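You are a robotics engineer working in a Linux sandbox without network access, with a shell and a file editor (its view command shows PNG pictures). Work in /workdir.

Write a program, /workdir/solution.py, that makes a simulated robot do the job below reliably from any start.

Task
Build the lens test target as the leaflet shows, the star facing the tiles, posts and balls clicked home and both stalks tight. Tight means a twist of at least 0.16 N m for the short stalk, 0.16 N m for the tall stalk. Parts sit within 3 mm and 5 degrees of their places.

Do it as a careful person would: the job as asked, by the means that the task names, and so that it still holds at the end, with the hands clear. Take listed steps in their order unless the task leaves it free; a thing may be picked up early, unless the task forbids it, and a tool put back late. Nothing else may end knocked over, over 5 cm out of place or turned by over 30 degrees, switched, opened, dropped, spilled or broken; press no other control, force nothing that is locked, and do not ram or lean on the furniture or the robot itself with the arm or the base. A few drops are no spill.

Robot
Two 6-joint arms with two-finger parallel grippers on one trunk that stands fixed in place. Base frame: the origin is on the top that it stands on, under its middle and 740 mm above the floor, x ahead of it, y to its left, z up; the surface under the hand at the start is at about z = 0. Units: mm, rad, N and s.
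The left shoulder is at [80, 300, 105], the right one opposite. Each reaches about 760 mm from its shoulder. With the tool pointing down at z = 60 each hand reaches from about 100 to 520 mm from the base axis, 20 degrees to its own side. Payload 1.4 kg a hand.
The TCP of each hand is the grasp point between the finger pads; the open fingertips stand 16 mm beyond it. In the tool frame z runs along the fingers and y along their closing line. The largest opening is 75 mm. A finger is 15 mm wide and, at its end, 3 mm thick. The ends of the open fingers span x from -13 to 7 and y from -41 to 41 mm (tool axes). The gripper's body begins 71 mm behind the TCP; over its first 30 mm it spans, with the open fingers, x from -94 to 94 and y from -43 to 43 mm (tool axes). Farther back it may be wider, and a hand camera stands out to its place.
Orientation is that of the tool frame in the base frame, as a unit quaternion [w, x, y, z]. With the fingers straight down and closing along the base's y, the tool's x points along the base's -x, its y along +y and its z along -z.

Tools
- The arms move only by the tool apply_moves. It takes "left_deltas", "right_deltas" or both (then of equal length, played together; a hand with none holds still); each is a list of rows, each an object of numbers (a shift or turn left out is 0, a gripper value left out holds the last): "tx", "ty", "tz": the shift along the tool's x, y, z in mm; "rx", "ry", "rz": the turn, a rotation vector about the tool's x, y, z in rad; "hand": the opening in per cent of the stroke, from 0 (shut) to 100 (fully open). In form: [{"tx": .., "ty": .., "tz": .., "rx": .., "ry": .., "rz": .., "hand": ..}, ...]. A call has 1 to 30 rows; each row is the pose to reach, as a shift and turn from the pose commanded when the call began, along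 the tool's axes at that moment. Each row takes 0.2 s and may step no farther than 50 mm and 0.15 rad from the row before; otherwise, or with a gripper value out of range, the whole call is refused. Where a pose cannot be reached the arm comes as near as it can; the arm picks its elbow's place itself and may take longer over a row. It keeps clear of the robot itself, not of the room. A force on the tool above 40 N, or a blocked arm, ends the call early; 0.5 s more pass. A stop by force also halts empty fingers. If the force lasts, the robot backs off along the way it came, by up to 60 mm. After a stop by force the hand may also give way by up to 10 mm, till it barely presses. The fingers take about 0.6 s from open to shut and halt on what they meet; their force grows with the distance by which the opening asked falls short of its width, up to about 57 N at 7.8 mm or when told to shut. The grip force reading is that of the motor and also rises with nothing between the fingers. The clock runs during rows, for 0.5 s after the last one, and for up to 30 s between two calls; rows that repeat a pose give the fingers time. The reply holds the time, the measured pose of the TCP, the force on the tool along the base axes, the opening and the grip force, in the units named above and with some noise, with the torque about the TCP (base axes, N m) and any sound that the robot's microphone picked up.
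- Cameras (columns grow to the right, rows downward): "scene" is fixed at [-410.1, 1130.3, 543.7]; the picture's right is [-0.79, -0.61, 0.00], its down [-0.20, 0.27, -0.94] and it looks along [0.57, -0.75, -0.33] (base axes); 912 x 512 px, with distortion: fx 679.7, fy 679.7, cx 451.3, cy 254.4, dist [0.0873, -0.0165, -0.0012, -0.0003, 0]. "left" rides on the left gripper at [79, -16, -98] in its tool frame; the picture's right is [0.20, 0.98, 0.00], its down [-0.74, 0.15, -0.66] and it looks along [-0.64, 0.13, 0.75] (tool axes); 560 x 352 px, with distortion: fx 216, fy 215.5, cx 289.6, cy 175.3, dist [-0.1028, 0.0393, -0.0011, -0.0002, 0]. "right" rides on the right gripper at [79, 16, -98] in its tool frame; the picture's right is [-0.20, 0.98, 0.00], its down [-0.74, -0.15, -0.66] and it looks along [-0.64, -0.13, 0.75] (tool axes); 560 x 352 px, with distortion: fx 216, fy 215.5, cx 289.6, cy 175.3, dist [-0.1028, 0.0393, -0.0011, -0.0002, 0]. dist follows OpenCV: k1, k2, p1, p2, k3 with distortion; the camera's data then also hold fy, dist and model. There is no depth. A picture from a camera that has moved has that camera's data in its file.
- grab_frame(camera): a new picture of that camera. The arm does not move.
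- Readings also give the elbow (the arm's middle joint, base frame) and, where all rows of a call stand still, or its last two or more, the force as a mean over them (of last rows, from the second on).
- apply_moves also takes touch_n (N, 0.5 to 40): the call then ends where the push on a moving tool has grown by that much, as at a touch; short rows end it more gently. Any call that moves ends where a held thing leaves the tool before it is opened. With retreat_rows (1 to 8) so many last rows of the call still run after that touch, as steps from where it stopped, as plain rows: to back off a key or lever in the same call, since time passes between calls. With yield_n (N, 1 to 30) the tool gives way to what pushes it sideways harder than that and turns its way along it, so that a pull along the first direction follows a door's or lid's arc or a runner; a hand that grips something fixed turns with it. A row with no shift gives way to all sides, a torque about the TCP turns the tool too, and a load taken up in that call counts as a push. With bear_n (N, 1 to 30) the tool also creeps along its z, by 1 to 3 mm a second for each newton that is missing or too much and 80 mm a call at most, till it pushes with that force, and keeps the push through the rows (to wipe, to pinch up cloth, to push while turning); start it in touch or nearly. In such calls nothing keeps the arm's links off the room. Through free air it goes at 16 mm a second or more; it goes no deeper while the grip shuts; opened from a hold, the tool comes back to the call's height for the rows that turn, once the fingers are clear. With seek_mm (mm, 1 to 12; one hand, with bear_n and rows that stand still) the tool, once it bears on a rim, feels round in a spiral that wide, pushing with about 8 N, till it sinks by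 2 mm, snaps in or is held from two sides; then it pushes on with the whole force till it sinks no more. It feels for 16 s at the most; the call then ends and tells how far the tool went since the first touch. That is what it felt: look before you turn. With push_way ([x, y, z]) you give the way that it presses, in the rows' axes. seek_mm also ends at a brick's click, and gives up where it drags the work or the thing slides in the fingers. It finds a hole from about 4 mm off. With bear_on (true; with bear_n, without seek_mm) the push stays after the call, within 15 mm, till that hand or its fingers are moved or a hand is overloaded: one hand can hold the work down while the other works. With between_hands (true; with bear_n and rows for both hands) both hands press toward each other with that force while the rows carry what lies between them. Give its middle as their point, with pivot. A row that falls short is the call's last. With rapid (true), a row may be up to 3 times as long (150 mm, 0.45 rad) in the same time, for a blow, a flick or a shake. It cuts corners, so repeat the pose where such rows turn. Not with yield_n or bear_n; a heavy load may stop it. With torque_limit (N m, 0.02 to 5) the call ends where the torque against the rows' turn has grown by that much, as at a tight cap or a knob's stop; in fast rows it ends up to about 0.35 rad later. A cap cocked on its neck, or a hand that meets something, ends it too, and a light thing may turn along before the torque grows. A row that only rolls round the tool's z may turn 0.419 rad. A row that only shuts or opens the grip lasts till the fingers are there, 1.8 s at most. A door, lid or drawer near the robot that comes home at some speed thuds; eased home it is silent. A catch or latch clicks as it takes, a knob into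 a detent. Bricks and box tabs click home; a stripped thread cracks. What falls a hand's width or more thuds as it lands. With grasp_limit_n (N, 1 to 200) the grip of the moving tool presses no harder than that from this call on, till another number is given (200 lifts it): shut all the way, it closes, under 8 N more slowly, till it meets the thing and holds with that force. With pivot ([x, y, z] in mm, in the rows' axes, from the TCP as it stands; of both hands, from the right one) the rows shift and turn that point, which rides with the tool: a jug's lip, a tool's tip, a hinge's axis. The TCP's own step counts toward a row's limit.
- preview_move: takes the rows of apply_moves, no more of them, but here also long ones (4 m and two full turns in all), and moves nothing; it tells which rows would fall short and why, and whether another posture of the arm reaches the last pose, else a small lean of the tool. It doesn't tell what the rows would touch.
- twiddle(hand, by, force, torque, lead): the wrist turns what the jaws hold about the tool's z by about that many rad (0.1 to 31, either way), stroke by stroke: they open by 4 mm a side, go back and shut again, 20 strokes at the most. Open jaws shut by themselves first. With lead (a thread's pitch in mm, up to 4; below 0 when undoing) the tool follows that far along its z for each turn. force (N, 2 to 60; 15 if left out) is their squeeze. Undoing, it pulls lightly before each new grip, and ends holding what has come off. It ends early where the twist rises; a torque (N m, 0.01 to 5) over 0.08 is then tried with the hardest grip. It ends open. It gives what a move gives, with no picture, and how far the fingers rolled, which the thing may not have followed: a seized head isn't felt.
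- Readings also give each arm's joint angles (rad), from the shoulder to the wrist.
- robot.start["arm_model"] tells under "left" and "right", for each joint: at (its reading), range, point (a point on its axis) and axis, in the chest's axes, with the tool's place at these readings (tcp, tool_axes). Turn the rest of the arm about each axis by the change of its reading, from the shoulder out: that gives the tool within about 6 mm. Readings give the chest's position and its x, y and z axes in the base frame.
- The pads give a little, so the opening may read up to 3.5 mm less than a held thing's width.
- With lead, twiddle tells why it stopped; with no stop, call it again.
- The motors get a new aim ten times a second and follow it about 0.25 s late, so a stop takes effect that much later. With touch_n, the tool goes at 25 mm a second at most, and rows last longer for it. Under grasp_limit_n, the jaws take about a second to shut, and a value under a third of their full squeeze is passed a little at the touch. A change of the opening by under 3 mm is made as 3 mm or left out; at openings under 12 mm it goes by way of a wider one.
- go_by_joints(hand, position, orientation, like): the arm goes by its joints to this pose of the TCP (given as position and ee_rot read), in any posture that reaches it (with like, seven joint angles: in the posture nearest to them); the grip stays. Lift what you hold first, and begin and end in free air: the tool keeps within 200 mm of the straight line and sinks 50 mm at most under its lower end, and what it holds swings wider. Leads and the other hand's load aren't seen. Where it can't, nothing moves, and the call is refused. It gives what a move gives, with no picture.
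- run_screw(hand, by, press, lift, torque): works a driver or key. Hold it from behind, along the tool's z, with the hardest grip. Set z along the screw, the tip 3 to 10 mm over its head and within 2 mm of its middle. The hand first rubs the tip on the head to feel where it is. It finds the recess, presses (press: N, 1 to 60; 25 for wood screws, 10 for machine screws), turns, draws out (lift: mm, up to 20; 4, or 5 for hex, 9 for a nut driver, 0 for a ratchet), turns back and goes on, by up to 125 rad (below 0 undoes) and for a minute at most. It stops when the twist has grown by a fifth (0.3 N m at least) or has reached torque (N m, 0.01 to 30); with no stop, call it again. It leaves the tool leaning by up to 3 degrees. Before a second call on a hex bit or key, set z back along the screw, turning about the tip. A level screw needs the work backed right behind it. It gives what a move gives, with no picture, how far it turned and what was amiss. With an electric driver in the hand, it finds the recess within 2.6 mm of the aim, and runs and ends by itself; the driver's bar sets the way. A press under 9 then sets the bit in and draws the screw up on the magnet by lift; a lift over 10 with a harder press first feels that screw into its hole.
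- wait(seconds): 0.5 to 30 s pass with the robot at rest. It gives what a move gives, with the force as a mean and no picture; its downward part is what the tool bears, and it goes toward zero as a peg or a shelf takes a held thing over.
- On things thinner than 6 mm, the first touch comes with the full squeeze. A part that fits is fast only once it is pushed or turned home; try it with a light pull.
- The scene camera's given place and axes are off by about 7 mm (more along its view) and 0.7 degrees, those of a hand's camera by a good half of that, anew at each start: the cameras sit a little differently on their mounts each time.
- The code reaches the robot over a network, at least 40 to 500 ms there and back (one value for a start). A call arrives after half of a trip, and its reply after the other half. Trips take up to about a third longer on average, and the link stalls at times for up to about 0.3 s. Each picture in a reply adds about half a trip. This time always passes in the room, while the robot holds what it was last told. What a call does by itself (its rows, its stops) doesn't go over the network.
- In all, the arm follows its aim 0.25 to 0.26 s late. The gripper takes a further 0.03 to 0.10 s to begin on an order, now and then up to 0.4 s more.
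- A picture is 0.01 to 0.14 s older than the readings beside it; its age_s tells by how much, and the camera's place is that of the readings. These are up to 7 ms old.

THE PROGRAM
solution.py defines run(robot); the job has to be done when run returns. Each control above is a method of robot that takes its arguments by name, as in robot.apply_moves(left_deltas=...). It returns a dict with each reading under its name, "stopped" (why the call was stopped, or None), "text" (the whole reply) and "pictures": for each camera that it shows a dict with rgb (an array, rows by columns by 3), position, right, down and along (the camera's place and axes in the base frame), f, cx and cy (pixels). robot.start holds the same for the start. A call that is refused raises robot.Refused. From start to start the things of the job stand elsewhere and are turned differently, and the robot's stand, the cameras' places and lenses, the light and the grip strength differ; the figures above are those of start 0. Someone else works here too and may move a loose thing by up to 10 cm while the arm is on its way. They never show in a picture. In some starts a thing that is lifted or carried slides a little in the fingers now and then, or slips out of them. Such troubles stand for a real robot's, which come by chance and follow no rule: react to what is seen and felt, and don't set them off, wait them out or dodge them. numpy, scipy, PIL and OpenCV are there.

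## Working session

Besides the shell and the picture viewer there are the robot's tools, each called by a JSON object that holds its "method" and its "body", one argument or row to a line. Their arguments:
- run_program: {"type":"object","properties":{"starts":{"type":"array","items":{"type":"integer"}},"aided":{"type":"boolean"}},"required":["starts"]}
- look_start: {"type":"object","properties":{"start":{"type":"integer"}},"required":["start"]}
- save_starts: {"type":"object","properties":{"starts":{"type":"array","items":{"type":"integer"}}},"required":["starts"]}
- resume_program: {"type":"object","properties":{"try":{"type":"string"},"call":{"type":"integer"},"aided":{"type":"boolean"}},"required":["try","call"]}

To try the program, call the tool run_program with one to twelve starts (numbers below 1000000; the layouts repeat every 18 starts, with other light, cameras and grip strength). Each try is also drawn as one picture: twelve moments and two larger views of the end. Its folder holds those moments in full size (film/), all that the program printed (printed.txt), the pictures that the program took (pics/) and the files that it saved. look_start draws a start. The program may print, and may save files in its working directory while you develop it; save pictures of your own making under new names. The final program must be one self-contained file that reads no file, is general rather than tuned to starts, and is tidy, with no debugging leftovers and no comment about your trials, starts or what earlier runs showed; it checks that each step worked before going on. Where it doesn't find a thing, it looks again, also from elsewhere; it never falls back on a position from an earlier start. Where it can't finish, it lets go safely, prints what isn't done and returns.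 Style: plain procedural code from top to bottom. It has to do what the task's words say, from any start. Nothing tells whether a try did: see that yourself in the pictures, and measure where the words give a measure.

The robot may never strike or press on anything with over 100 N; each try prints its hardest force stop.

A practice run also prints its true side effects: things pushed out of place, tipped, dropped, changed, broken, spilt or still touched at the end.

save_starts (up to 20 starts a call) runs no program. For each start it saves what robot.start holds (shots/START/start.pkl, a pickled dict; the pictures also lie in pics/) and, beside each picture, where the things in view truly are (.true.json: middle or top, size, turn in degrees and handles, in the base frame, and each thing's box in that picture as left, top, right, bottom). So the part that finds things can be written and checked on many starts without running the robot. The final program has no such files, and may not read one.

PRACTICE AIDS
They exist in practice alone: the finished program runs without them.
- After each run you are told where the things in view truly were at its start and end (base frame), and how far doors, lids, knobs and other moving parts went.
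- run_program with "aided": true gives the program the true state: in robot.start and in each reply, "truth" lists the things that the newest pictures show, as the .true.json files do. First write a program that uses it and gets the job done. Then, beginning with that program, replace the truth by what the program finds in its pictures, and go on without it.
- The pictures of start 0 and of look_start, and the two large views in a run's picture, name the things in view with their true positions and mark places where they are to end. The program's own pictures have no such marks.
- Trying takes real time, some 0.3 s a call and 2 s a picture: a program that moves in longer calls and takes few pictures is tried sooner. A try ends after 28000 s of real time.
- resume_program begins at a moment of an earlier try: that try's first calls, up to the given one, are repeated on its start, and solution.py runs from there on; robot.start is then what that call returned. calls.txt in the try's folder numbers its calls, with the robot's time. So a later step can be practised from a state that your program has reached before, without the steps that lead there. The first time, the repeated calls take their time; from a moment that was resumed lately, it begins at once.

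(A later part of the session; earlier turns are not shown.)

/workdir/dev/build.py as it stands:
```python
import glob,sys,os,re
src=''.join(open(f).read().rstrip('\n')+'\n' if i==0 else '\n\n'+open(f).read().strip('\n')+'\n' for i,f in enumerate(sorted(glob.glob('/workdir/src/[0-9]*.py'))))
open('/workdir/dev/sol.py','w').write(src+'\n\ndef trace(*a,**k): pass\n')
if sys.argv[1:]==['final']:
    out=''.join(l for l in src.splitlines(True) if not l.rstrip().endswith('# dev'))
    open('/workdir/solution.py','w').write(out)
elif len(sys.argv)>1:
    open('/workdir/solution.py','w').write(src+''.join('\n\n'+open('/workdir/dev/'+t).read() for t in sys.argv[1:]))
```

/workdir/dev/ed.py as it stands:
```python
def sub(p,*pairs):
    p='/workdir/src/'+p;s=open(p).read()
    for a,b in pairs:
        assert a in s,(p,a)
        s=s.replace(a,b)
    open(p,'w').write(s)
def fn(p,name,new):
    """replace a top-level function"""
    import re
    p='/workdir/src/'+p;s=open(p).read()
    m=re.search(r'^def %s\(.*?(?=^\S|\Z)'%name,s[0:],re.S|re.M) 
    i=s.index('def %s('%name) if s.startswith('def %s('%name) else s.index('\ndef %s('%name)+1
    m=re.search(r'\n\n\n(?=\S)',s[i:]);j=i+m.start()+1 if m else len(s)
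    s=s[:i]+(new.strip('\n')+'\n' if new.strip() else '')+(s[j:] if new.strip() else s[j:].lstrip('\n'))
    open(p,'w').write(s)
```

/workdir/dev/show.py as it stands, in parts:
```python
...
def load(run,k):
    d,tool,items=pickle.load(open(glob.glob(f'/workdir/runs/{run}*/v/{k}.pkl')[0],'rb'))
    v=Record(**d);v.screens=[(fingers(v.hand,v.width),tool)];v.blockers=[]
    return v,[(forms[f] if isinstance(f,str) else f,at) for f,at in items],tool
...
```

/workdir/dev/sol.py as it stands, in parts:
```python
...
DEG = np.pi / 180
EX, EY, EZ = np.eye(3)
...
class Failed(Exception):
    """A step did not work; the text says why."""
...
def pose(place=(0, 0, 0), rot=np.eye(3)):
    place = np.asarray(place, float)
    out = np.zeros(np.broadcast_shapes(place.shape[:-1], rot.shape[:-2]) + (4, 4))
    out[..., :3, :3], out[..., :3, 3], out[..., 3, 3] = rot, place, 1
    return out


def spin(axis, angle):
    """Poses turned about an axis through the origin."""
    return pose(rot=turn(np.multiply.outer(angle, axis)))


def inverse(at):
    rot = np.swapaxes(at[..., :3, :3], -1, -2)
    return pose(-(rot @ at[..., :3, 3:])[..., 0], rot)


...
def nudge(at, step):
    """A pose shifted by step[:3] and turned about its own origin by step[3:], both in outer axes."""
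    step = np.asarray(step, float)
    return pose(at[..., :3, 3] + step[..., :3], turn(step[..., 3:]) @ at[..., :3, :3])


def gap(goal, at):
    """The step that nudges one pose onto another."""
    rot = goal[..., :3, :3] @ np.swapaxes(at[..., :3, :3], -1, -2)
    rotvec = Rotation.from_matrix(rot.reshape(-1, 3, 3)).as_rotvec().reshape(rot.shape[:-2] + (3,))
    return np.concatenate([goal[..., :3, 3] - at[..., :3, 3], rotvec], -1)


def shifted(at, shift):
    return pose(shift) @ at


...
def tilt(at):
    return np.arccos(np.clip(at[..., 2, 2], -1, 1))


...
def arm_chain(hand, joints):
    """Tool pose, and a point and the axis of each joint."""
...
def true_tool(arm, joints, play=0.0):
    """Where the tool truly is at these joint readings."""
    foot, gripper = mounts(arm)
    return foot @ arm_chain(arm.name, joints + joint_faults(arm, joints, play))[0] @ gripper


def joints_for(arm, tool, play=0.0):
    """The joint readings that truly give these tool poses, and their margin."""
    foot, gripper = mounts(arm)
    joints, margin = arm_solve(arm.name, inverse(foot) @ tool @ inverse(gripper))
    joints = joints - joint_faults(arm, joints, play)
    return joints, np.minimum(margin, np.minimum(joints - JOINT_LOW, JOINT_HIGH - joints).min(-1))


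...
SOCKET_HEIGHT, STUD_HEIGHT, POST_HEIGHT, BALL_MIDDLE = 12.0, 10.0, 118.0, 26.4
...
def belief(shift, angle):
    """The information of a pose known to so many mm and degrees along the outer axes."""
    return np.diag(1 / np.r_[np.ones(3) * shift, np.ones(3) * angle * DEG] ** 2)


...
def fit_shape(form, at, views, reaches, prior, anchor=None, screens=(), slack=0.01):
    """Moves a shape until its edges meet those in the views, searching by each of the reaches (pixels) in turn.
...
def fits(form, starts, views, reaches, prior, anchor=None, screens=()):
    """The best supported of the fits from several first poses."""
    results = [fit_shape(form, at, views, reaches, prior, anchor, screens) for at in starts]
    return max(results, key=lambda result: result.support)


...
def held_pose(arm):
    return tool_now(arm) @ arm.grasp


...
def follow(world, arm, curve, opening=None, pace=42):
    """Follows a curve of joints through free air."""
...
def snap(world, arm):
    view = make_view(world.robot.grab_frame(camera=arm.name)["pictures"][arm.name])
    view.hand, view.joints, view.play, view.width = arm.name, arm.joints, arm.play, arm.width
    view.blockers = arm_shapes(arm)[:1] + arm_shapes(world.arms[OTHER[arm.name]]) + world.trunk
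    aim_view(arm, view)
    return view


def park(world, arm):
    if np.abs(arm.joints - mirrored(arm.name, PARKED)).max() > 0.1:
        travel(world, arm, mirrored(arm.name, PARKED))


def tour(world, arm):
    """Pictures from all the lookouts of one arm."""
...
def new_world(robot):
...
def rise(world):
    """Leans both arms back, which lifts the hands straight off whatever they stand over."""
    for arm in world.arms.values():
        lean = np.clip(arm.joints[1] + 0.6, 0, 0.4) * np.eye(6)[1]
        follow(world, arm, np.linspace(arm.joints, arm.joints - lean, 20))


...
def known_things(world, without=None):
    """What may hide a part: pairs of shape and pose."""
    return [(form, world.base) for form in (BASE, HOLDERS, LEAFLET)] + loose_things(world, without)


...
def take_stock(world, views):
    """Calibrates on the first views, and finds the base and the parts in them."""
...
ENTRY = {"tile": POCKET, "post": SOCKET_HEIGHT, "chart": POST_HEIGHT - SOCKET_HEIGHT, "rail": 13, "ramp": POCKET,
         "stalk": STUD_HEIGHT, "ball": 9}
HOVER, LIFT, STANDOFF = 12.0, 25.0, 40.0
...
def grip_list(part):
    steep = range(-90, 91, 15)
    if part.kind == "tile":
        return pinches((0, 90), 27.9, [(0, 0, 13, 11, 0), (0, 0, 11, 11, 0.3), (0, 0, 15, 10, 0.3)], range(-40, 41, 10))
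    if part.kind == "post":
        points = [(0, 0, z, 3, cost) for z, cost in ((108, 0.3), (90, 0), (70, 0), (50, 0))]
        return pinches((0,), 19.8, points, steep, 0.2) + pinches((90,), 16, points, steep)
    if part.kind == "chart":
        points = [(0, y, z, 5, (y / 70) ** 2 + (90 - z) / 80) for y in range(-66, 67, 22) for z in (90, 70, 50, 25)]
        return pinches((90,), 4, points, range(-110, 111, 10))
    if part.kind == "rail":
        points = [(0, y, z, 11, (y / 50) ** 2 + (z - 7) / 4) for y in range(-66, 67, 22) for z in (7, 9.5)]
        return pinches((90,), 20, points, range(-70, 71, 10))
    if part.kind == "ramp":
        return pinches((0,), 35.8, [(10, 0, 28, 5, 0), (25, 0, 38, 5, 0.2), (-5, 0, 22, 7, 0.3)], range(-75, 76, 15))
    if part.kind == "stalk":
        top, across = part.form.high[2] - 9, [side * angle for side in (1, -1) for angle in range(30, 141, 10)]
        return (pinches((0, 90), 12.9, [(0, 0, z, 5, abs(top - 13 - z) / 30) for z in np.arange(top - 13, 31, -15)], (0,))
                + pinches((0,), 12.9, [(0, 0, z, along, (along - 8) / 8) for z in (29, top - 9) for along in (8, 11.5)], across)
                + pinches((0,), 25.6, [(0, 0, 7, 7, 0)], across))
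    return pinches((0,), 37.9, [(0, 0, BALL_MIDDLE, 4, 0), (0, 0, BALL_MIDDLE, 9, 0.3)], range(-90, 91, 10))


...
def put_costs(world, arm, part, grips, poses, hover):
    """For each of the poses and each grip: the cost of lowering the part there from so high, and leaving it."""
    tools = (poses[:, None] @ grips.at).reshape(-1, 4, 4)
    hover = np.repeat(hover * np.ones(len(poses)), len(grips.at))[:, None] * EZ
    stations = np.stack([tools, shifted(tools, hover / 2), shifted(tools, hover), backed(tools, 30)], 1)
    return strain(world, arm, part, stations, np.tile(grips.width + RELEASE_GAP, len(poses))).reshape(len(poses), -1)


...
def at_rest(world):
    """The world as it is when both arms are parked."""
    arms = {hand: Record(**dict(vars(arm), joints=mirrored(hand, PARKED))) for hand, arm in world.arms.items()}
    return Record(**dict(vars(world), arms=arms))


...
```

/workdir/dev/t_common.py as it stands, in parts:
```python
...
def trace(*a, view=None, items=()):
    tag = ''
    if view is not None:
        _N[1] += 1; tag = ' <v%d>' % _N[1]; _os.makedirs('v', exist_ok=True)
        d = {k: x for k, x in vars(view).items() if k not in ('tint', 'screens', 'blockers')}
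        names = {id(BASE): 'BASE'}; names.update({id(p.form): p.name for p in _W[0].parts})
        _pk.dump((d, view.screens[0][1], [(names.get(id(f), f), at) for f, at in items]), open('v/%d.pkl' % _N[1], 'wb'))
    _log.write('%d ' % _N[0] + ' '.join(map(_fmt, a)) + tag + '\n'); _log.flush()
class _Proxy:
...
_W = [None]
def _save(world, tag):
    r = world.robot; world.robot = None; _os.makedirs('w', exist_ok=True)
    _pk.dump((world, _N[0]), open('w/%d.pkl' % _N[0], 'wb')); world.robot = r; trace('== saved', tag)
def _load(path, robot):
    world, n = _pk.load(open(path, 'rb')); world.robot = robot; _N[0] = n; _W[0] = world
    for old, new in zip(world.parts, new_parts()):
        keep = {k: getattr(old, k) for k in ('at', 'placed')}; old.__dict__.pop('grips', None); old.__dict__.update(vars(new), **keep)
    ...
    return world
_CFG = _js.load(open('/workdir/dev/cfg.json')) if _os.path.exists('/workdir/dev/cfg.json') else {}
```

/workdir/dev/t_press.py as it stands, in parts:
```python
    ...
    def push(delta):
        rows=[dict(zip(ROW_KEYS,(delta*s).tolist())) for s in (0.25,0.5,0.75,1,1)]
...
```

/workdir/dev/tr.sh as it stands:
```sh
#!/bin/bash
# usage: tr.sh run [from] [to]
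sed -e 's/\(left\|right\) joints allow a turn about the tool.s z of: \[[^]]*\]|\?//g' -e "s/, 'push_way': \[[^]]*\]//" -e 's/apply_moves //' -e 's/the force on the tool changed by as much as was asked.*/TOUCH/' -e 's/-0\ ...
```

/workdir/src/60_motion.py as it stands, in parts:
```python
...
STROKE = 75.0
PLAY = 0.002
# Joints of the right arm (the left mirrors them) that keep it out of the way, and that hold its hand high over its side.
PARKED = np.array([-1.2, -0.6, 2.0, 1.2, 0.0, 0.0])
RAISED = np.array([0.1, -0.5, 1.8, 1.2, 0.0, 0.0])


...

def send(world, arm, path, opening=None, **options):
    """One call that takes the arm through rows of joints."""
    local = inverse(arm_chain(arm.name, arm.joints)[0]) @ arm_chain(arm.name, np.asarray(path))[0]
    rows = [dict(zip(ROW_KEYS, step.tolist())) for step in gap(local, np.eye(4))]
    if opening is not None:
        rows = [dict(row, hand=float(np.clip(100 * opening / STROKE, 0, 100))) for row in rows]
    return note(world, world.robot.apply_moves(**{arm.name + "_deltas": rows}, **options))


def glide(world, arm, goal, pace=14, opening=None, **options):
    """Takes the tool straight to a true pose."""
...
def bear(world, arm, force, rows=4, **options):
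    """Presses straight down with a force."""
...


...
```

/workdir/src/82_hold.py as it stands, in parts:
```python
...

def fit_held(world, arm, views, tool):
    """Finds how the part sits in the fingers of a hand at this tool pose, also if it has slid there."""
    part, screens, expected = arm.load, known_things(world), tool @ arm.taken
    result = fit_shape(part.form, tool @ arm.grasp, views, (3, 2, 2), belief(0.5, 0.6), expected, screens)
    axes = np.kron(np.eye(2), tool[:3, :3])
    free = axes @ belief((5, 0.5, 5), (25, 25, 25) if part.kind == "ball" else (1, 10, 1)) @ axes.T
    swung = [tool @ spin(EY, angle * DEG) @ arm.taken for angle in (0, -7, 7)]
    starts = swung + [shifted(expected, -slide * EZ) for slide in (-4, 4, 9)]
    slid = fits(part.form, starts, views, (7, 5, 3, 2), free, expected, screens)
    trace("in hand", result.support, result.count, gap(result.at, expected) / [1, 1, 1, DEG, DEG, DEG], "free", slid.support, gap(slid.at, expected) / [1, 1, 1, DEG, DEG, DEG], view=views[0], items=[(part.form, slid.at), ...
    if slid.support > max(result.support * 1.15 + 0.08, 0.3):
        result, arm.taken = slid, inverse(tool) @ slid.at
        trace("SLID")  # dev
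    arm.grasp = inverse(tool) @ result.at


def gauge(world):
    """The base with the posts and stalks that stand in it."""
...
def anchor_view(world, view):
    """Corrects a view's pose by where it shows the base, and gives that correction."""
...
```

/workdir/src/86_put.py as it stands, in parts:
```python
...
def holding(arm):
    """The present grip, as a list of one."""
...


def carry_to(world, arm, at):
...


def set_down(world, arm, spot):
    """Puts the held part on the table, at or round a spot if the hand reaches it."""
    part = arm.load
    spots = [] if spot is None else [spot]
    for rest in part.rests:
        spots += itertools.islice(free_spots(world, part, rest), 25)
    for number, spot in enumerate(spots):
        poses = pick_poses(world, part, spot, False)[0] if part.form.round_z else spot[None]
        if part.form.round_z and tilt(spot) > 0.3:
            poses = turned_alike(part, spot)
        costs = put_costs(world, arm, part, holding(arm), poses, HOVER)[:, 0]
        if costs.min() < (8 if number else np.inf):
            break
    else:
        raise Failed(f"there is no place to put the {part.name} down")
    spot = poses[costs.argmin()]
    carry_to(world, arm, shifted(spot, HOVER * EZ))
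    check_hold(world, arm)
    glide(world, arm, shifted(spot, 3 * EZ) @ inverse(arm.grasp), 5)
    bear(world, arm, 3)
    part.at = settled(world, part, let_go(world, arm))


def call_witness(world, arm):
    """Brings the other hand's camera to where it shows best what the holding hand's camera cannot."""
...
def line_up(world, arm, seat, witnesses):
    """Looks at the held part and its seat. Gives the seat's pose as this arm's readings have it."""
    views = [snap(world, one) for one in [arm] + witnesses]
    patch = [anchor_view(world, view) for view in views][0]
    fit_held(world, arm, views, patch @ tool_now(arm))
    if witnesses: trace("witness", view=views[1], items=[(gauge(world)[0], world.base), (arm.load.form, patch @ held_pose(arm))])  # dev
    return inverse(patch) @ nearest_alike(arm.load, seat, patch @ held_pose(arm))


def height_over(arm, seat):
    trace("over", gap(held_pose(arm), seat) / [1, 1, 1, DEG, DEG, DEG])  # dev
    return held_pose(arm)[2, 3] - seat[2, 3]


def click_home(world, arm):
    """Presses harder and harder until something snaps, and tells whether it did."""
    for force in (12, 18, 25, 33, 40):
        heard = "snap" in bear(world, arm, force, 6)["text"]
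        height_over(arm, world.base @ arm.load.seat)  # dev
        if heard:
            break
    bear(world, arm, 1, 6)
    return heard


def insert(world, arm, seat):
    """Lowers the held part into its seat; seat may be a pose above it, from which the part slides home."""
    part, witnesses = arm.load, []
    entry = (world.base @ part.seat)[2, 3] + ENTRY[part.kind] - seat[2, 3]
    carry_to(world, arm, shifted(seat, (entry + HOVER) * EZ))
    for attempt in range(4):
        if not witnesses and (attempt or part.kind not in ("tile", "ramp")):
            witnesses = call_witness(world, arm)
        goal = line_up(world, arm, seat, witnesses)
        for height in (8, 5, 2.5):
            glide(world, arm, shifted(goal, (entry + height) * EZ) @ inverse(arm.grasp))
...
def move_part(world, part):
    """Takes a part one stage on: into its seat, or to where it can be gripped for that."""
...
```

```bash
cd /workdir/dev; python3 - <<'E'
from ed import *
sub('60_motion.py',('''def send(world, arm, path, opening=None, **options):
    """One call that takes the arm through rows of joints."""
    local = inverse(arm_chain(arm.name, arm.joints)[0]) @ arm_chain(arm.name, np.asarray(path))[0]
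''','''def send(world, arm, path, opening=None, start=None, **options):
    """One call that takes the arm through rows of joints. They count from its readings, unless a start is given."""
    local = inverse(arm_chain(arm.name, arm.joints if start is None else start)[0]) @ arm_chain(arm.name, np.asarray(path))[0]
    arm.aim = path[-1]
'''),
('''PLAY = 0.002
''','''PLAY = 0.002
# How far each joint's motor and its link give way, in rad for each N m.
MOTOR_GIVE = 1 / np.array([200, 380, 500, 12, 14, 12])
LINK_GIVE = np.array([0.08, 0.08, 0.09, 0.35, 0.6, 0.3]) * DEG
'''))
fn('60_motion.py','bear','''
def drive(world, arm, joints, count):
    """In touch with something: takes the arm's aim to these joints, wherever the tool itself stays."""
    reply = send(world, arm, np.linspace(arm.aim, joints, count + 1)[1:], start=arm.aim)
    if reply["stopped"]:
        arm.aim = arm.joints
    return reply


def drive_to(world, arm, at, pace=4):
    """In touch with something: aims the held part at a true pose."""
    joints = joints_for(arm, at @ inverse(arm.grasp), arm.play)[0]
    step = gap(*arm_chain(arm.name, np.array([joints, arm.aim]))[0])
    return drive(world, arm, joints, min(30, int(max(np.linalg.norm(step[:3]) / pace, np.linalg.norm(step[3:]) / 0.05)) + 1))


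def press(world, arm, at, forces):
    """Presses the held part straight down at a pose with each of the forces, till it snaps. Tells whether it did.
    The soft joints are aimed beyond the pose by as much as they give way, so that the part stays upright."""
    home = joints_for(arm, at @ inverse(arm.grasp), arm.play)[0]
    _, points, axes = arm_chain(arm.name, home)
    torques, trim = (np.cross(at[:3, 3] - points, -EZ) * axes).sum(1) / 1000, np.zeros(6)
    for force in forces:
        wanted = home + force * torques * LINK_GIVE
        reply = drive(world, arm, wanted + force * torques * MOTOR_GIVE + trim, 4)
        trim[3:] += (wanted - arm.joints)[3:]
        trace("  press", force, arm.force, "joints off", (arm.joints - wanted) * 1000, "trim", trim[3:] * 1000)  # dev
        if "snap" in reply["text"] or reply["stopped"] or np.linalg.norm(arm.force) > 31:
            break
    return "snap" in reply["text"]
''')
fn('86_put.py','click_home','')
fn('86_put.py','height_over','''
def height_over(arm, seat):
    """How high the held part is over its seat; the links give way unread where the aim lies deeper than the tool."""
    stuck = (arm_chain(arm.name, arm.joints)[0] - arm_chain(arm.name, arm.aim)[0])[2, 3]
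    trace("over", gap(held_pose(arm), seat) / [1, 1, 1, DEG, DEG, DEG], "stuck", stuck, "F", arm.force)  # dev
    return held_pose(arm)[2, 3] - seat[2, 3] + 0.45 * max(stuck, 0)


def creep(world, arm, at):
    """Lowers the held part to a pose, mending half of what it is off, as the arm's steps scatter."""
    miss = gap(at, held_pose(arm))
    trace("  creep", miss / [1, 1, 1, DEG, DEG, DEG])  # dev
    glide(world, arm, nudge(held_pose(arm), miss * [0.6, 0.6, 1, 0.7, 0.7, 0.7]) @ inverse(arm.grasp), 3)


def enter(world, arm, goal, entry):
    """Tries to lower the held part into the mouth of its seat. It ends 5 mm deep in it, or else above it."""
    glide(world, arm, shifted(goal, (entry + 8) * EZ) @ inverse(arm.grasp))
    for height in (6, 4, 2, -5):
        creep(world, arm, shifted(goal, (entry + height) * EZ))
    aimed = true_tool(arm, arm.aim, arm.play) @ arm.grasp
    if height_over(arm, goal) < entry - 2.3:
        return True
    drive_to(world, arm, shifted(aimed, 12 * EZ))
    return False
''')
fn('86_put.py','insert','''
def sink(world, arm, goal, entry):
    """Takes the entered part all the way down, and tells whether it went home."""
    part = arm.load
    for height in np.linspace(entry - 5, -2.5, 2 + int(entry / 16))[1:]:
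        drive_to(world, arm, shifted(goal, height * EZ))
        if height_over(arm, goal) > max(height, 0) + 5:
            break
    if part.kind in ("post", "ball"):
        home = press(world, arm, goal, (5, 10, 14, 18, 22, 26, 30, 34))
    else:
        if height_over(arm, goal) > 2.3:
            press(world, arm, shifted(goal, height_over(arm, goal) * EZ), (3, 6))
        home = height_over(arm, goal) < 2.3
    drive_to(world, arm, goal if home else shifted(goal, (entry + 8) * EZ), 8)
    height_over(arm, goal)  # dev
    return home


def insert(world, arm, seat):
    """Lowers the held part into its seat; seat may be a pose above it, from which the part slides home.
    Where it meets the rim, both hands look again and it is tried a little to each side."""
    part, witnesses = arm.load, []
    entry = (world.base @ part.seat)[2, 3] + ENTRY[part.kind] - seat[2, 3]
    carry_to(world, arm, shifted(seat, (entry + HOVER) * EZ))
    for attempt in range(16):
        if not witnesses and (attempt % 5 == 1 or part.kind not in ("tile", "ramp") and not attempt):
            witnesses = call_witness(world, arm)
        if attempt < 2 or attempt % 3 == 1:
            goal = line_up(world, arm, seat, witnesses)
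        aside = 0.6 * np.sqrt(max(attempt - 1, 0)) * np.array([np.cos(2.4 * attempt), np.sin(2.4 * attempt), np.sin(1.7 * attempt)])
        tried = nudge(goal, np.r_[aside[:2], 0, 0, 0, 0.4 * aside[2] / part.form.radius])
        if enter(world, arm, tried, entry) and (part.kind == "stalk" or sink(world, arm, tried, entry)):
            return
    raise Failed(f"the {part.name} does not go in")
''')
sub('86_put.py',('''    glide(world, arm, shifted(spot, 3 * EZ) @ inverse(arm.grasp), 5)
    bear(world, arm, 3)
''','''    for height in (4, -2):
        creep(world, arm, shifted(spot, height * EZ))
    drive_to(world, arm, shifted(spot, max(height_over(arm, spot), 0) * EZ))
'''))
E
cat > t_parts.py <<'E'
import traceback as _tb
def run(robot):
    robot=_Proxy(robot)
    if _CFG.get('resume'):
        world=_load(_CFG['resume'],robot)
    else:
        world=_W[0]=new_world(robot);rise(world)
        views=tour(world,world.arms['left'])+tour(world,world.arms['right']);park(world,world.arms['right'])
        take_stock(world,views)
    try:
        for k in _CFG['parts']:
            part=world.parts[k]
            for _ in range(3):
                if part.placed: break
                _save(world,part.name)
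                move_part(world,part)
    except Exception:
        trace(_tb.format_exc().replace('\n','\n%d '%_N[0]))
    _save(world,'end')
E
echo '{"parts":[10,11,12,13],"resume":"/workdir/runs/011_start5/w/75.pkl"}' > cfg.json; python3 build.py t_common.py t_parts.py
```

```text
(no output)
```

{"method": "resume_program", "body": {
  "try": "011_start5",
  "call": 75
}}

```text
start 5: the program ran to its end; ended at 442 s after 168 calls; force stops 0; side effects: none; picture: runs/014_start5/film.png
truly, at the start (base frame, mm): target base middle [380.0, 30.0, 24.0], turned -90.0 degrees; white tile middle [505.0, 424.0, 17.0], turned -108.0 degrees; grey tile middle [223.0, 254.0, 17.0], turned -27.0 degrees; black tile middle [238.0, 174.0, 17.0], turned 178.0 degrees; teal tile middle [513.0, 369.0, 17.0], turned 149.0 degrees; purple tile middle [443.0, 213.0, 17.0], turned -59.0 degrees; yellow tile middle [290.0, 255.0, 17.0], turned 170.0 degrees; red tile middle [363.0, 416.0, 17.0], turned 8.0 degrees; green tile middle [506.0, 288.0, 17.0], turned -105.0 degrees; blue tile middle [361.0, 329.0, 17.0], turned -133.0 degrees; star chart middle [482.0, -240.0, 59.0], turned -90.0 degrees; focus ramp middle [343.0, -325.0, 42.0], turned 88.0 degrees; grooved post middle [420.0, -170.0, 74.0], turned -90.0 degrees; grooved post middle [420.0, -235.0, 74.0], turned -90.0 degrees; short stalk middle [345.0, -170.0, 35.0], turned -90.0 degrees; mirror ball middle [275.0, -183.0, 25.0], turned 77.0 degrees
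truly, at the end (base frame, mm): target base middle [380.0, 30.0, 24.0], turned -90.0 degrees; white tile middle [505.0, 424.0, 17.0], turned -108.0 degrees; grey tile middle [223.0, 254.0, 17.0], turned -27.0 degrees; teal tile middle [513.0, 369.0, 17.0], turned 149.0 degrees; purple tile middle [443.0, 213.0, 17.0], turned -59.0 degrees; green tile middle [506.0, 288.0, 17.0], turned -105.0 degrees; star chart middle [460.0, 29.0, 93.0], turned -90.0 degrees; orange rail middle [461.0, 30.0, 152.0], turned -90.0 degrees; focus ramp middle [345.0, -85.0, 55.0], turned -90.0 degrees; grooved post middle [460.0, 115.0, 94.0], turned -89.0 degrees; grooved post middle [460.0, -55.0, 94.0], turned -90.0 degrees; short stalk middle [345.0, -170.0, 35.0], turned -90.0 degrees; mirror ball middle [275.0, -183.0, 25.0], turned 77.0 degrees; tall stalk middle [302.0, -394.0, 14.0], turned -127.0 degrees; grey ball middle [249.0, -294.0, 25.0], turned -4.0 degrees; cream work board middle [355.0, 30.0, 12.0], turned -90.0 degrees
```

```bash
cd /workdir/dev; ./tr.sh 014_start5 | grep -v "settle" 
```

```text
75 == saved left post
75 PLAN left post right 1.56 direct [-3.1 0 90.6] [0.9 0 -0.5]
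79 spot left post 0.13 0.47 [-1.0 -1.5 -0.7 -0.5 0 0.4] <v1>
81    > {'touch_n': 12} F [-3.2 -1.7 -0.9] w 35.60 
84 in hand 0.53 82 [-0.1 -0.5 1.0 -0.1 -0.5 -0.6] free 0.73 [-5.7 -0.2 -1.1 -0.5 -1.1 -1.6] <v2>
84 SLID
88 base 0.83 115 [0.3 -3.1 -1.4 -0.1 0.4 0] <v3>
88 base 0.70 688 [0.4 -0.8 -0.1 0.2 -0.1 0] <v4>
88 in hand 0.69 173 [2.3 0.2 0.1 0.2 -0.9 -0.4] free 0.69 [2.5 0.2 0.2 0.2 -1.0 -0.2] <v5>
88 witness <v6>
89   creep [0.2 -0.9 -2.3 -0.1 0.1 -0.3]
90   creep [0.0 -0.7 -1.8 -0.1 0.1 -0.3]
91   creep [0.1 -1.3 -1.4 -0.1 -0.1 -0.1]
92   creep [0.1 -1.1 -8.4 0 -0.1 -0.1]
93 over [0.3 -0.5 8.7 0 -0.2 -0.1] stuck 1.68 F [1.8 5.9 6.6]
94 over [7.2 -1.0 7.0 0.3 -2.1 -1.0] stuck 9.69 F [-1.0 4.7 10.1]
95   press 5 [0.0 0.7 7.2] joints off [-1.1 -7.1 11.7 -32.0 -19.5 -3.7] trim [32.0 19.5 3.7]
96   press 10 [-1.5 -1.0 10.1] joints off [-1.7 -9.8 24.5 -35.7 -15.3 -19.0] trim [67.6 34.8 22.6]
97   press 14 [1.2 1.8 14.1] joints off [-2.0 -1.0 -1.8 -8.6 -6.8 -20.7] trim [76.2 41.6 43.3]
98   press 18 [4.5 4.0 18.6] joints off [-1.3 -5.9 8.4 -15.7 -2.9 -17.2] trim [91.9 44.5 60.6]
99    > {} F [3.2 7.3 24.4] w 19.30 heard: snap
99   press 22 [3.2 7.3 24.4] joints off [0.8 -6.7 7.9 -7.6 9.4 10.7] trim [99.5 35.0 49.8]
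100 over [-1.3 0.7 -1.7 0 -0.1 0.5] stuck -1.71 F [4.3 7.5 4.3]
103 base 0.71 229 [-1.9 -2.3 -0.5 -0.1 0.5 0.4] <v7>
103 seated left post 0.25 [0.9 0.1 -0.7 -0.2 -0.2 -0.9] <v8>
103 == saved star chart
103 PLAN star chart right 5.88 direct [-6.4 -4.8 91.4] [0.0 0.9 -0.5]
107 spot star chart 0.16 0.64 [1.7 1.6 -0.4 2.2 -1.3 0.4] <v9>
109    > {'touch_n': 12} F [6.0 -3.0 0.4] w 20.20 
113 in hand 0.53 110 [-0.3 0.2 -0.1 0.6 0.6 0.2] free 0.70 [0.3 3.9 -3.0 1.0 0.3 -0.2] <v10>
113 SLID
118 base 0.86 12 [1.4 -0.4 -0.9 0 0.1 -0.2] <v11>
118 base 0.68 435 [1.0 0.6 0 -0.1 -0.2 0] <v12>
118 in hand 0.55 205 [0.2 1.0 0.6 1.0 -0.5 0.1] free 0.52 [-0.2 2.2 2.4 0.7 0.8 -0.2] <v13>
118 witness <v14>
119   creep [-1.6 -1.2 -4.1 -0.2 0.3 0.2]
120   creep [-1.3 -1.0 0.7 0 -0.2 0.2]
121   creep [-1.0 -0.7 -3.0 0 0 -0.1]
122   creep [-0.7 -0.5 -7.5 0 -0.1 -0.2]
123 over [0.6 1.1 103.3 0.3 -0.3 0.3] stuck 2.22 F [4.9 2.6 5.4]
126 base 0.89 19 [1.9 -0.5 -1.4 -0.1 0.1 -0.3] <v15>
126 base 0.69 433 [0.8 0.5 0 -0.1 -0.2 0] <v16>
126 in hand 0.55 214 [0.2 0.9 0.6 0.6 -0.3 0.1] free 0.58 [-0.3 -2.7 2.1 1.0 0 -0.6] <v17>
126 witness <v18>
127   creep [0.3 -0.5 0.3 0.1 -0.1 -0.2]
128   creep [0.3 -0.5 -1.7 0.1 -0.1 -0.2]
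129   creep [0.8 -0.9 -2.3 0 -0.3 0.1]
130   creep [-0.1 -0.8 -8.2 -0.3 0.2 0.2]
131 over [0.6 1.4 104.8 0.7 -0.5 -0.1] stuck 3.68 F [1.1 2.4 2.4]
133   creep [-0.1 -1.0 -0.9 0.1 -0.5 -0.2]
134   creep [0.4 -0.9 -4.3 -0.2 0 -0.4]
135   creep [0.7 -0.8 -1.1 -0.1 -0.2 -0.4]
136   creep [0.1 0.1 -7.4 0.1 0.1 -0.1]
137 over [0.5 1.3 104.1 0.3 -0.3 0.3] stuck 3.01 F [5.8 4.5 6.6]
139   creep [0.6 1.3 1.2 0.1 -0.3 0]
140   creep [0.4 1.1 -1.7 0.1 -0.2 0.1]
141   creep [0.2 1.0 -3.6 0.2 -0.2 0.3]
142   creep [0.8 1.4 -5.9 0.3 -0.2 0.2]
143 over [0.5 0.5 102.4 0.2 -0.3 -0.2] stuck 1.36 F [4.6 3.6 4.1]
144 over [0.1 0.6 86.0 0.1 -0.1 -0.1] stuck -0.21 F [7.4 3.3 3.0]
145 over [0.1 0.8 70.7 0.1 -0.2 -0.2] stuck -0.76 F [7.5 4.0 2.9]
146 over [0 1.3 56.8 0.2 0 -0.1] stuck 0.20 F [5.7 3.6 3.2]
147 over [-0.1 1.7 43.0 0.3 0 0] stuck 1.17 F [4.7 3.9 2.2]
148 over [0.1 2.3 27.7 0.6 -0.3 0.1] stuck 0.64 F [5.0 5.0 1.9]
149 over [-0.4 2.5 14.2 0.6 -0.1 0.1] stuck 1.93 F [4.4 4.3 2.2]
150 over [-0.1 2.7 1.7 0.8 -0.2 0] stuck 4.22 F [5.6 4.5 5.9]
150 over [-0.1 2.7 1.7 0.8 -0.2 0] stuck 4.22 F [5.6 4.5 5.9]
150 over [-0.1 2.7 1.7 0.8 -0.2 0] stuck 4.22 F [5.6 4.5 5.9]
151   press 3 [7.6 6.7 3.2] joints off [0.5 -3.4 10.7 -15.2 6.9 -2.1] trim [15.2 -6.9 2.1]
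152   press 6 [3.9 7.8 6.6] joints off [2.4 0.1 2.8 -6.9 -0.7 1.6] trim [22.1 -6.2 0.4]
152 over [-0.3 -1.2 -0.7 -0.4 0.2 -0.1] stuck 14.72 F [3.9 7.8 6.6]
153 over [-0.2 -0.7 113.6 -0.3 -0.4 -0.2] stuck -0.39 F [-9.8 -2.5 -6.8]
155 base 0.82 33 [2.9 0 -0.5 0 -0.1 -0.3] <v19>
155 base 0.69 433 [0.2 -0.1 0.2 -0.1 -0.2 -0.1] <v20>
155 in hand 0.44 199 [0.3 1.3 0.5 0.8 -0.4 0.1] free 0.57 [-0.5 -3.2 4.2 0.3 -0.2 -0.3] <v21>
155 witness <v22>
156   creep [-0.1 -0.4 -2.0 0 -0.3 0.3]
157   creep [1.2 -0.1 -0.1 -0.1 -0.6 -0.2]
158   creep [0.7 -0.2 -3.3 -0.1 -0.3 -0.2]
159   creep [0.5 -0.2 -6.7 0.1 0.1 -0.2]
160 over [0.4 1.9 103.2 0.6 -0.4 0.1] stuck 2.17 F [7.2 3.8 5.8]
162   creep [1.5 -0.6 -3.1 -0.2 -0.1 -0.1]
163   creep [1.2 -0.4 -1.1 -0.1 -0.4 -0.1]
164   creep [0.6 0 -1.8 0.1 -0.3 0]
165   creep [0.1 -0.2 -5.9 0.1 -0.3 0]
166 over [0.7 0.6 103.5 0.2 -0.4 0] stuck 2.48 F [8.6 3.7 8.6]
168   creep [-1.9 0.7 -2.3 0 0.3 -0.1]
169   creep [-0.9 1.3 0.8 0.1 0 -0.1]
170   creep [-0.3 0.3 -2.8 0.1 0 -0.1]
171   creep [1.6 1.1 -4.8 0.3 -0.3 0]
172 over [-0.3 0.1 102.6 0 0.2 -0.1] stuck 1.60 F [6.1 3.0 5.1]
173 over [-0.4 0.5 87.5 0.1 0.4 -0.1] stuck 1.22 F [9.2 4.1 4.7]
174 over [-0.3 0.6 72.8 0.2 0.3 -0.2] stuck 1.37 F [6.5 3.4 2.2]
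175 over [-0.2 0.6 57.7 0.1 0.5 -0.3] stuck 1.03 F [8.4 5.4 3.4]
176 over [-0.5 0.9 43.5 0.3 0.3 -0.1] stuck 1.60 F [6.3 3.1 2.7]
177 over [-0.6 0.6 28.5 0.2 0.3 -0.2] stuck 1.38 F [6.7 3.0 1.4]
178 over [-0.8 0.8 14.0 0.2 0.3 -0.2] stuck 1.66 F [7.3 3.3 1.3]
179 over [-1.1 0.7 0.8 0.3 0.2 -0.3] stuck 3.25 F [5.7 1.9 3.0]
179 over [-1.1 0.7 0.8 0.3 0.2 -0.3] stuck 3.25 F [5.7 1.9 3.0]
179 over [-1.1 0.7 0.8 0.3 0.2 -0.3] stuck 3.25 F [5.7 1.9 3.0]
180 over [-0.8 0.9 1.3 0.4 0.1 -0.3] stuck 1.25 F [-4.1 -0.1 -3.6]
183 base 0.56 265 [0.7 -2.2 -1.0 -0.3 0.1 -0.3] <v23>
183 seated star chart 0.33 [0.0 0 0 0 0 0.1] <v24>
183 == saved rail
183 PLAN rail right 2.17 direct [0.0 -31.1 15.8] [0 0.8 -0.6]
186 spot rail 0.43 0.74 [1.7 -0.8 0.3 -0.2 -0.3 -0.3] <v25>
188    > {'touch_n': 12} F [-2.0 -2.8 1.6] w 36.10 
191 in hand 0.87 114 [-0.6 -0.9 0.1 -0.6 -0.2 0.5] free 0.87 [-0.8 -1.1 0.1 -0.7 -0.3 0.5] <v26>
195 base 0.57 181 [-0.3 -1.8 -0.6 -0.3 0.2 -0.2] <v27>
195 base 0.68 215 [-0.3 -0.8 0 0 0 -0.2] <v28>
195 in hand 0.65 201 [-0.7 0 0.7 0.4 1.6 0.2] free 0.78 [-0.7 -1.7 1.0 -0.2 3.4 -0.3] <v29>
195 witness <v30>
196   creep [0.6 -1.9 0 -0.3 -0.6 -0.3]
197   creep [0.5 -1.4 -2.6 -0.2 -0.5 -0.3]
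198   creep [0.6 0.7 -1.6 0.1 0.1 0.3]
199   creep [0.3 0.6 -8.5 0 0.2 0.3]
200 over [0.3 0.3 8.9 0.2 -0.3 0] stuck 0.80 F [-8.6 -2.3 -3.7]
201 over [0.5 1.2 -0.4 0.5 -0.4 0.2] stuck 1.89 F [3.9 1.4 5.0]
201 over [0.5 1.2 -0.4 0.5 -0.4 0.2] stuck 1.89 F [3.9 1.4 5.0]
201 over [0.5 1.2 -0.4 0.5 -0.4 0.2] stuck 1.89 F [3.9 1.4 5.0]
202 over [0.6 1.1 1.2 0.4 -0.3 0.1] stuck 1.09 F [-9.8 -3.4 -3.8]
205 base 0.61 191 [0.9 -2.5 -0.7 -0.1 0.2 -0.2] <v31>
205 seated rail 0.53 [0.4 1.1 0.4 0 0.4 0.1] <v32>
205 == saved ramp
205 PLAN ramp right 5.04 spot [9.7 0 33.1] [0.3 0 -1.0]
208 spot ramp 0.46 0.83 [-0.4 -1.5 -1.2 -0.4 1.0 -0.3] <v33>
210    > {'touch_n': 12} F [1.7 0.5 1.3] w 51.80 
213 in hand 0.80 117 [0.7 -0.2 -1.2 0 -0.7 0.4] free 0.83 [0.9 -0.4 1.4 -0.4 -3.5 0.6] <v34>
216 in hand 0.61 120 [0 0.1 -0.3 0 0.2 -0.1] free 0.71 [-4.3 0.2 -2.0 -0.9 2.6 -0.4] <v35>
216   creep [1.8 -3.3 -7.1 -0.4 -0.7 0.1]
217   creep [0 -1.1 -6.1 -0.1 -0.2 0.1]
218 over [-0.4 0.1 -0.8 0.1 -0.1 -0.4] stuck 1.26 F [-0.1 1.6 6.6]
221 == saved ramp
221 PLAN ramp right 06 direct [7.7 0 32.6] [0.3 0 -1.0]
224 spot ramp 0.27 0.69 [2.7 -0.6 -0.5 -0.2 -1.1 0.3] <v36>
227    > {'touch_n': 12} F [-1.8 -0.6 2.3] w 51.50 
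231 in hand 0.70 97 [-0.1 -0.2 0.2 0.2 0.2 0.3] free 0.74 [-0.5 -0.3 0.7 -0.2 0.7 0] <v37>
233 base 0.75 313 [-0.3 -1.4 -1.6 -0.1 0.4 0.1] <v38>
233 in hand 0.74 97 [-0.2 0.2 0.3 0.1 0.1 0] free 0.75 [-0.4 0.3 0.5 0.1 0.5 0] <v39>
234   creep [0.1 0.6 -1.0 -0.1 0 0.1]
235   creep [0.2 0.1 -1.8 0.2 -0.2 0.2]
236   creep [0.5 0.2 -2.5 0.2 -0.2 0.2]
237   creep [-0.3 -1.1 -7.0 -0.1 0.2 0.1]
238 over [0.6 0.3 1.1 0 -0.2 -0.1] stuck 0.12 F [0.1 -0.4 1.8]
239 over [0.8 -0.1 -1.3 0.1 -0.2 -0.1] stuck 1.25 F [-1.5 0.6 5.0]
239 over [0.8 -0.1 -1.3 0.1 -0.2 -0.1] stuck 1.25 F [-1.5 0.6 5.0]
239 over [0.8 -0.1 -1.3 0.1 -0.2 -0.1] stuck 1.25 F [-1.5 0.6 5.0]
240 over [1.0 -0.6 -0.6 0.1 -0.3 -0.2] stuck -0.56 F [-4.1 -2.9 -2.0]
243 base 0.79 398 [-0.4 -0.9 -1.7 -0.1 0.3 0.1] <v40>
243 seated ramp 0.23 [0.0 1.2 0 1.7 2.8 -0.4] <v41>
243 == saved end
```

```bash
cd /workdir/dev; python3 - <<'E'
from ed import *
fn('86_put.py','height_over','''
def height_over(arm, seat):
    """How high the held part is over its seat, with what the links give way unread under its push."""
    at, (_, points, axes) = held_pose(arm), arm_chain(arm.name, arm.joints)
    give = (np.cross(at[:3, 3] - points, EZ) * axes).sum(1) ** 2 @ LINK_GIVE / 1000
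    trace("over", gap(at, seat) / [1, 1, 1, DEG, DEG, DEG], "F", arm.force, "->", at[2, 3] - seat[2, 3] + give * max(arm.force[2] - 2, 0))  # dev
    return at[2, 3] - seat[2, 3] + give * max(arm.force[2] - 2, 0)
''')
fn('86_put.py','enter','''
def enter(world, arm, goal, entry, depth):
    """Tries to lower the held part so deep into the mouth of its seat, and else lifts it off the rim again."""
    glide(world, arm, shifted(goal, (entry + 8) * EZ) @ inverse(arm.grasp))
    for height in (6, 4, 2, -depth):
        creep(world, arm, shifted(goal, (entry + height) * EZ))
    if height_over(arm, goal) < entry - depth / 2:
        return True
    drive_to(world, arm, shifted(true_tool(arm, arm.aim, arm.play) @ arm.grasp, (depth + 7) * EZ))
    return False
''')
sub('86_put.py',('np.linspace(entry - 5, -2.5, 2 + int(entry / 16))[1:]','np.linspace(held_pose(arm)[2, 3] - goal[2, 3], -2.5, 2 + int(entry / 24))[1:]'),
('''if enter(world, arm, tried, entry) and (part.kind == "stalk" or sink(world, arm, tried, entry)):
            return''','''if enter(world, arm, tried, entry, min(entry - 0.5, 9)) and (screw_home if part.kind == "stalk" else sink)(world, arm, tried, entry):
            return'''),
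('''def insert(''','''def roll_range(world, arm, seat):
    """The longest run of clockwise turns of a stalk on its stud that the hand can follow."""
    turns = -np.arange(144) * 5 * DEG
    free = put_costs(world, arm, arm.load, holding(arm), seat @ spin(EZ, turns[:72]), STUD_HEIGHT + HOVER)[:, 0] < 4
    runs = [list(run) for clear, run in itertools.groupby(range(144), lambda index: free[index % 72]) if clear]
    return turns[max(runs, key=len, default=[0])[:36]]


def screw_home(world, arm, goal, entry):
    turns = roll_range(at_rest(world), arm, goal)
    trace("range", turns[[0, -1]] / DEG)  # dev
    width, height = arm.width, height_over(arm, goal)
    for stroke in range(_CFG.get("strokes", 12)):
        rows = joints_for(arm, shifted(goal, (height - 1.5) * EZ) @ spin(EZ, turns) @ inverse(arm.grasp))[0]
        reply = send(world, arm, rows, start=arm.aim, torque_limit=0.25)
        trace("stroke", stroke, "M", np.array(reply[arm.name + "_moment"]) * 100, reply["stopped"])  # dev
        height_over(arm, goal)  # dev
        if reply["stopped"]:
            arm.aim = arm.joints
            break
        send(world, arm, [arm.aim], width + 9, start=arm.aim)
        send(world, arm, rows[::-1], start=arm.aim)
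        if stroke % 4 == 3:  # dev
            for one in world.arms.values():  # dev
                view = snap(world, one); anchor_view(world, view)  # dev
                result = fit_shape(arm.load.form, shifted(goal, height * EZ), [view], (6, 4, 3, 2), belief((1, 1, 5), 2))  # dev
                trace("stalk", result.support, gap(result.at, goal)[:3], tilt(result.at) / DEG, view=view, items=[(arm.load.form, result.at)])  # dev
        send(world, arm, [arm.aim], 0, start=arm.aim)
    return True


def insert('''),
('''    carry_to(world, arm, shifted(seat, (entry + HOVER) * EZ))
    for attempt''','''    if part.kind == "stalk":
        seat = seat @ spin(EZ, roll_range(at_rest(world), arm, seat)[0])
    carry_to(world, arm, shifted(seat, (entry + HOVER) * EZ))
    for attempt'''))
fn('82_hold.py','fit_held','''
def fit_held(world, arm, views, tool):
    """Finds how the part sits in the fingers of a hand at this tool pose, also if it has slid there."""
    part, screens, expected = arm.load, known_things(world), tool @ arm.taken
    axes = np.kron(np.eye(2), tool[:3, :3])
    held = axes @ belief((2, 0.5, 2), (1, 3, 1)) @ axes.T if len(views) > 1 else belief(0.5, 0.6)
    result = fit_shape(part.form, tool @ arm.grasp, views, (4, 3, 2, 2), held, expected, screens)
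    free = axes @ belief((5, 0.5, 5), (25, 25, 25) if part.kind == "ball" else (1, 10, 1)) @ axes.T
    swung = [tool @ spin(EY, angle * DEG) @ arm.taken for angle in (0, -7, 7)]
    starts = swung + [shifted(expected, -slide * EZ) for slide in (-4, 4, 9)]
    slid = fits(part.form, starts, views, (7, 5, 3, 2), free, expected, screens)
    trace("in hand", result.support, result.count, gap(result.at, expected) / [1, 1, 1, DEG, DEG, DEG], "free", slid.support, gap(slid.at, expected) / [1, 1, 1, DEG, DEG, DEG], view=views[0], items=[(part.form, slid.at), (part.form, result.at)])  # dev
    if slid.support > max(result.support + 0.03 if len(views) > 1 else result.support * 1.15 + 0.08, 0.3):
        result, arm.taken = slid, inverse(tool) @ slid.at
        trace("SLID")  # dev
    arm.grasp = inverse(tool) @ result.at
''')
E
echo '{"parts":[14],"resume":"/workdir/runs/014_start5/w/243.pkl","strokes":12}' > cfg.json; python3 build.py t_common.py t_parts.py; tail -3 /workdir/runs/014_start5/calls.txt
```

```text
241 440.6 s apply_moves
242 442.0 s apply_moves
243 442.2 s grab_frame
```

{"method": "resume_program", "body": {
  "try": "014_start5",
  "call": 243
}}

```text
start 5: the program ran to its end; ended at 611 s after 129 calls; force stops 0; side effects: tgt tall is still touched; picture: runs/015_start5/film.png
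truly, at the start (base frame, mm): target base middle [380.0, 30.0, 24.0], turned -90.0 degrees; white tile middle [505.0, 424.0, 17.0], turned -108.0 degrees; grey tile middle [223.0, 254.0, 17.0], turned -27.0 degrees; black tile middle [238.0, 174.0, 17.0], turned 178.0 degrees; teal tile middle [513.0, 369.0, 17.0], turned 149.0 degrees; purple tile middle [443.0, 213.0, 17.0], turned -59.0 degrees; yellow tile middle [290.0, 255.0, 17.0], turned 170.0 degrees; red tile middle [363.0, 416.0, 17.0], turned 8.0 degrees; green tile middle [506.0, 288.0, 17.0], turned -105.0 degrees; blue tile middle [361.0, 329.0, 17.0], turned -133.0 degrees; star chart middle [482.0, -240.0, 59.0], turned -90.0 degrees; focus ramp middle [343.0, -325.0, 42.0], turned 88.0 degrees; grooved post middle [420.0, -170.0, 74.0], turned -90.0 degrees; grooved post middle [420.0, -235.0, 74.0], turned -90.0 degrees; short stalk middle [345.0, -170.0, 35.0], turned -90.0 degrees; mirror ball middle [275.0, -183.0, 25.0], turned 77.0 degrees
truly, at the end (base frame, mm): target base middle [380.0, 30.0, 24.0], turned -90.0 degrees; white tile middle [505.0, 424.0, 17.0], turned -108.0 degrees; grey tile middle [223.0, 254.0, 17.0], turned -27.0 degrees; black tile middle [238.0, 174.0, 17.0], turned 178.0 degrees; teal tile middle [513.0, 369.0, 17.0], turned 149.0 degrees; purple tile middle [443.0, 213.0, 17.0], turned -59.0 degrees; yellow tile middle [290.0, 255.0, 17.0], turned 170.0 degrees; red tile middle [363.0, 416.0, 17.0], turned 8.0 degrees; green tile middle [506.0, 288.0, 17.0], turned -105.0 degrees; blue tile middle [361.0, 329.0, 17.0], turned -133.0 degrees; star chart middle [460.0, 29.0, 93.0], turned -90.0 degrees; orange rail middle [461.0, 30.0, 152.0], turned -90.0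 degrees; focus ramp middle [345.0, -84.0, 55.0], turned -90.0 degrees; grooved post middle [460.0, 115.0, 94.0], turned -89.0 degrees; grooved post middle [460.0, -55.0, 94.0], turned -90.0 degrees; short stalk middle [345.0, -170.0, 35.0], turned -90.0 degrees
```

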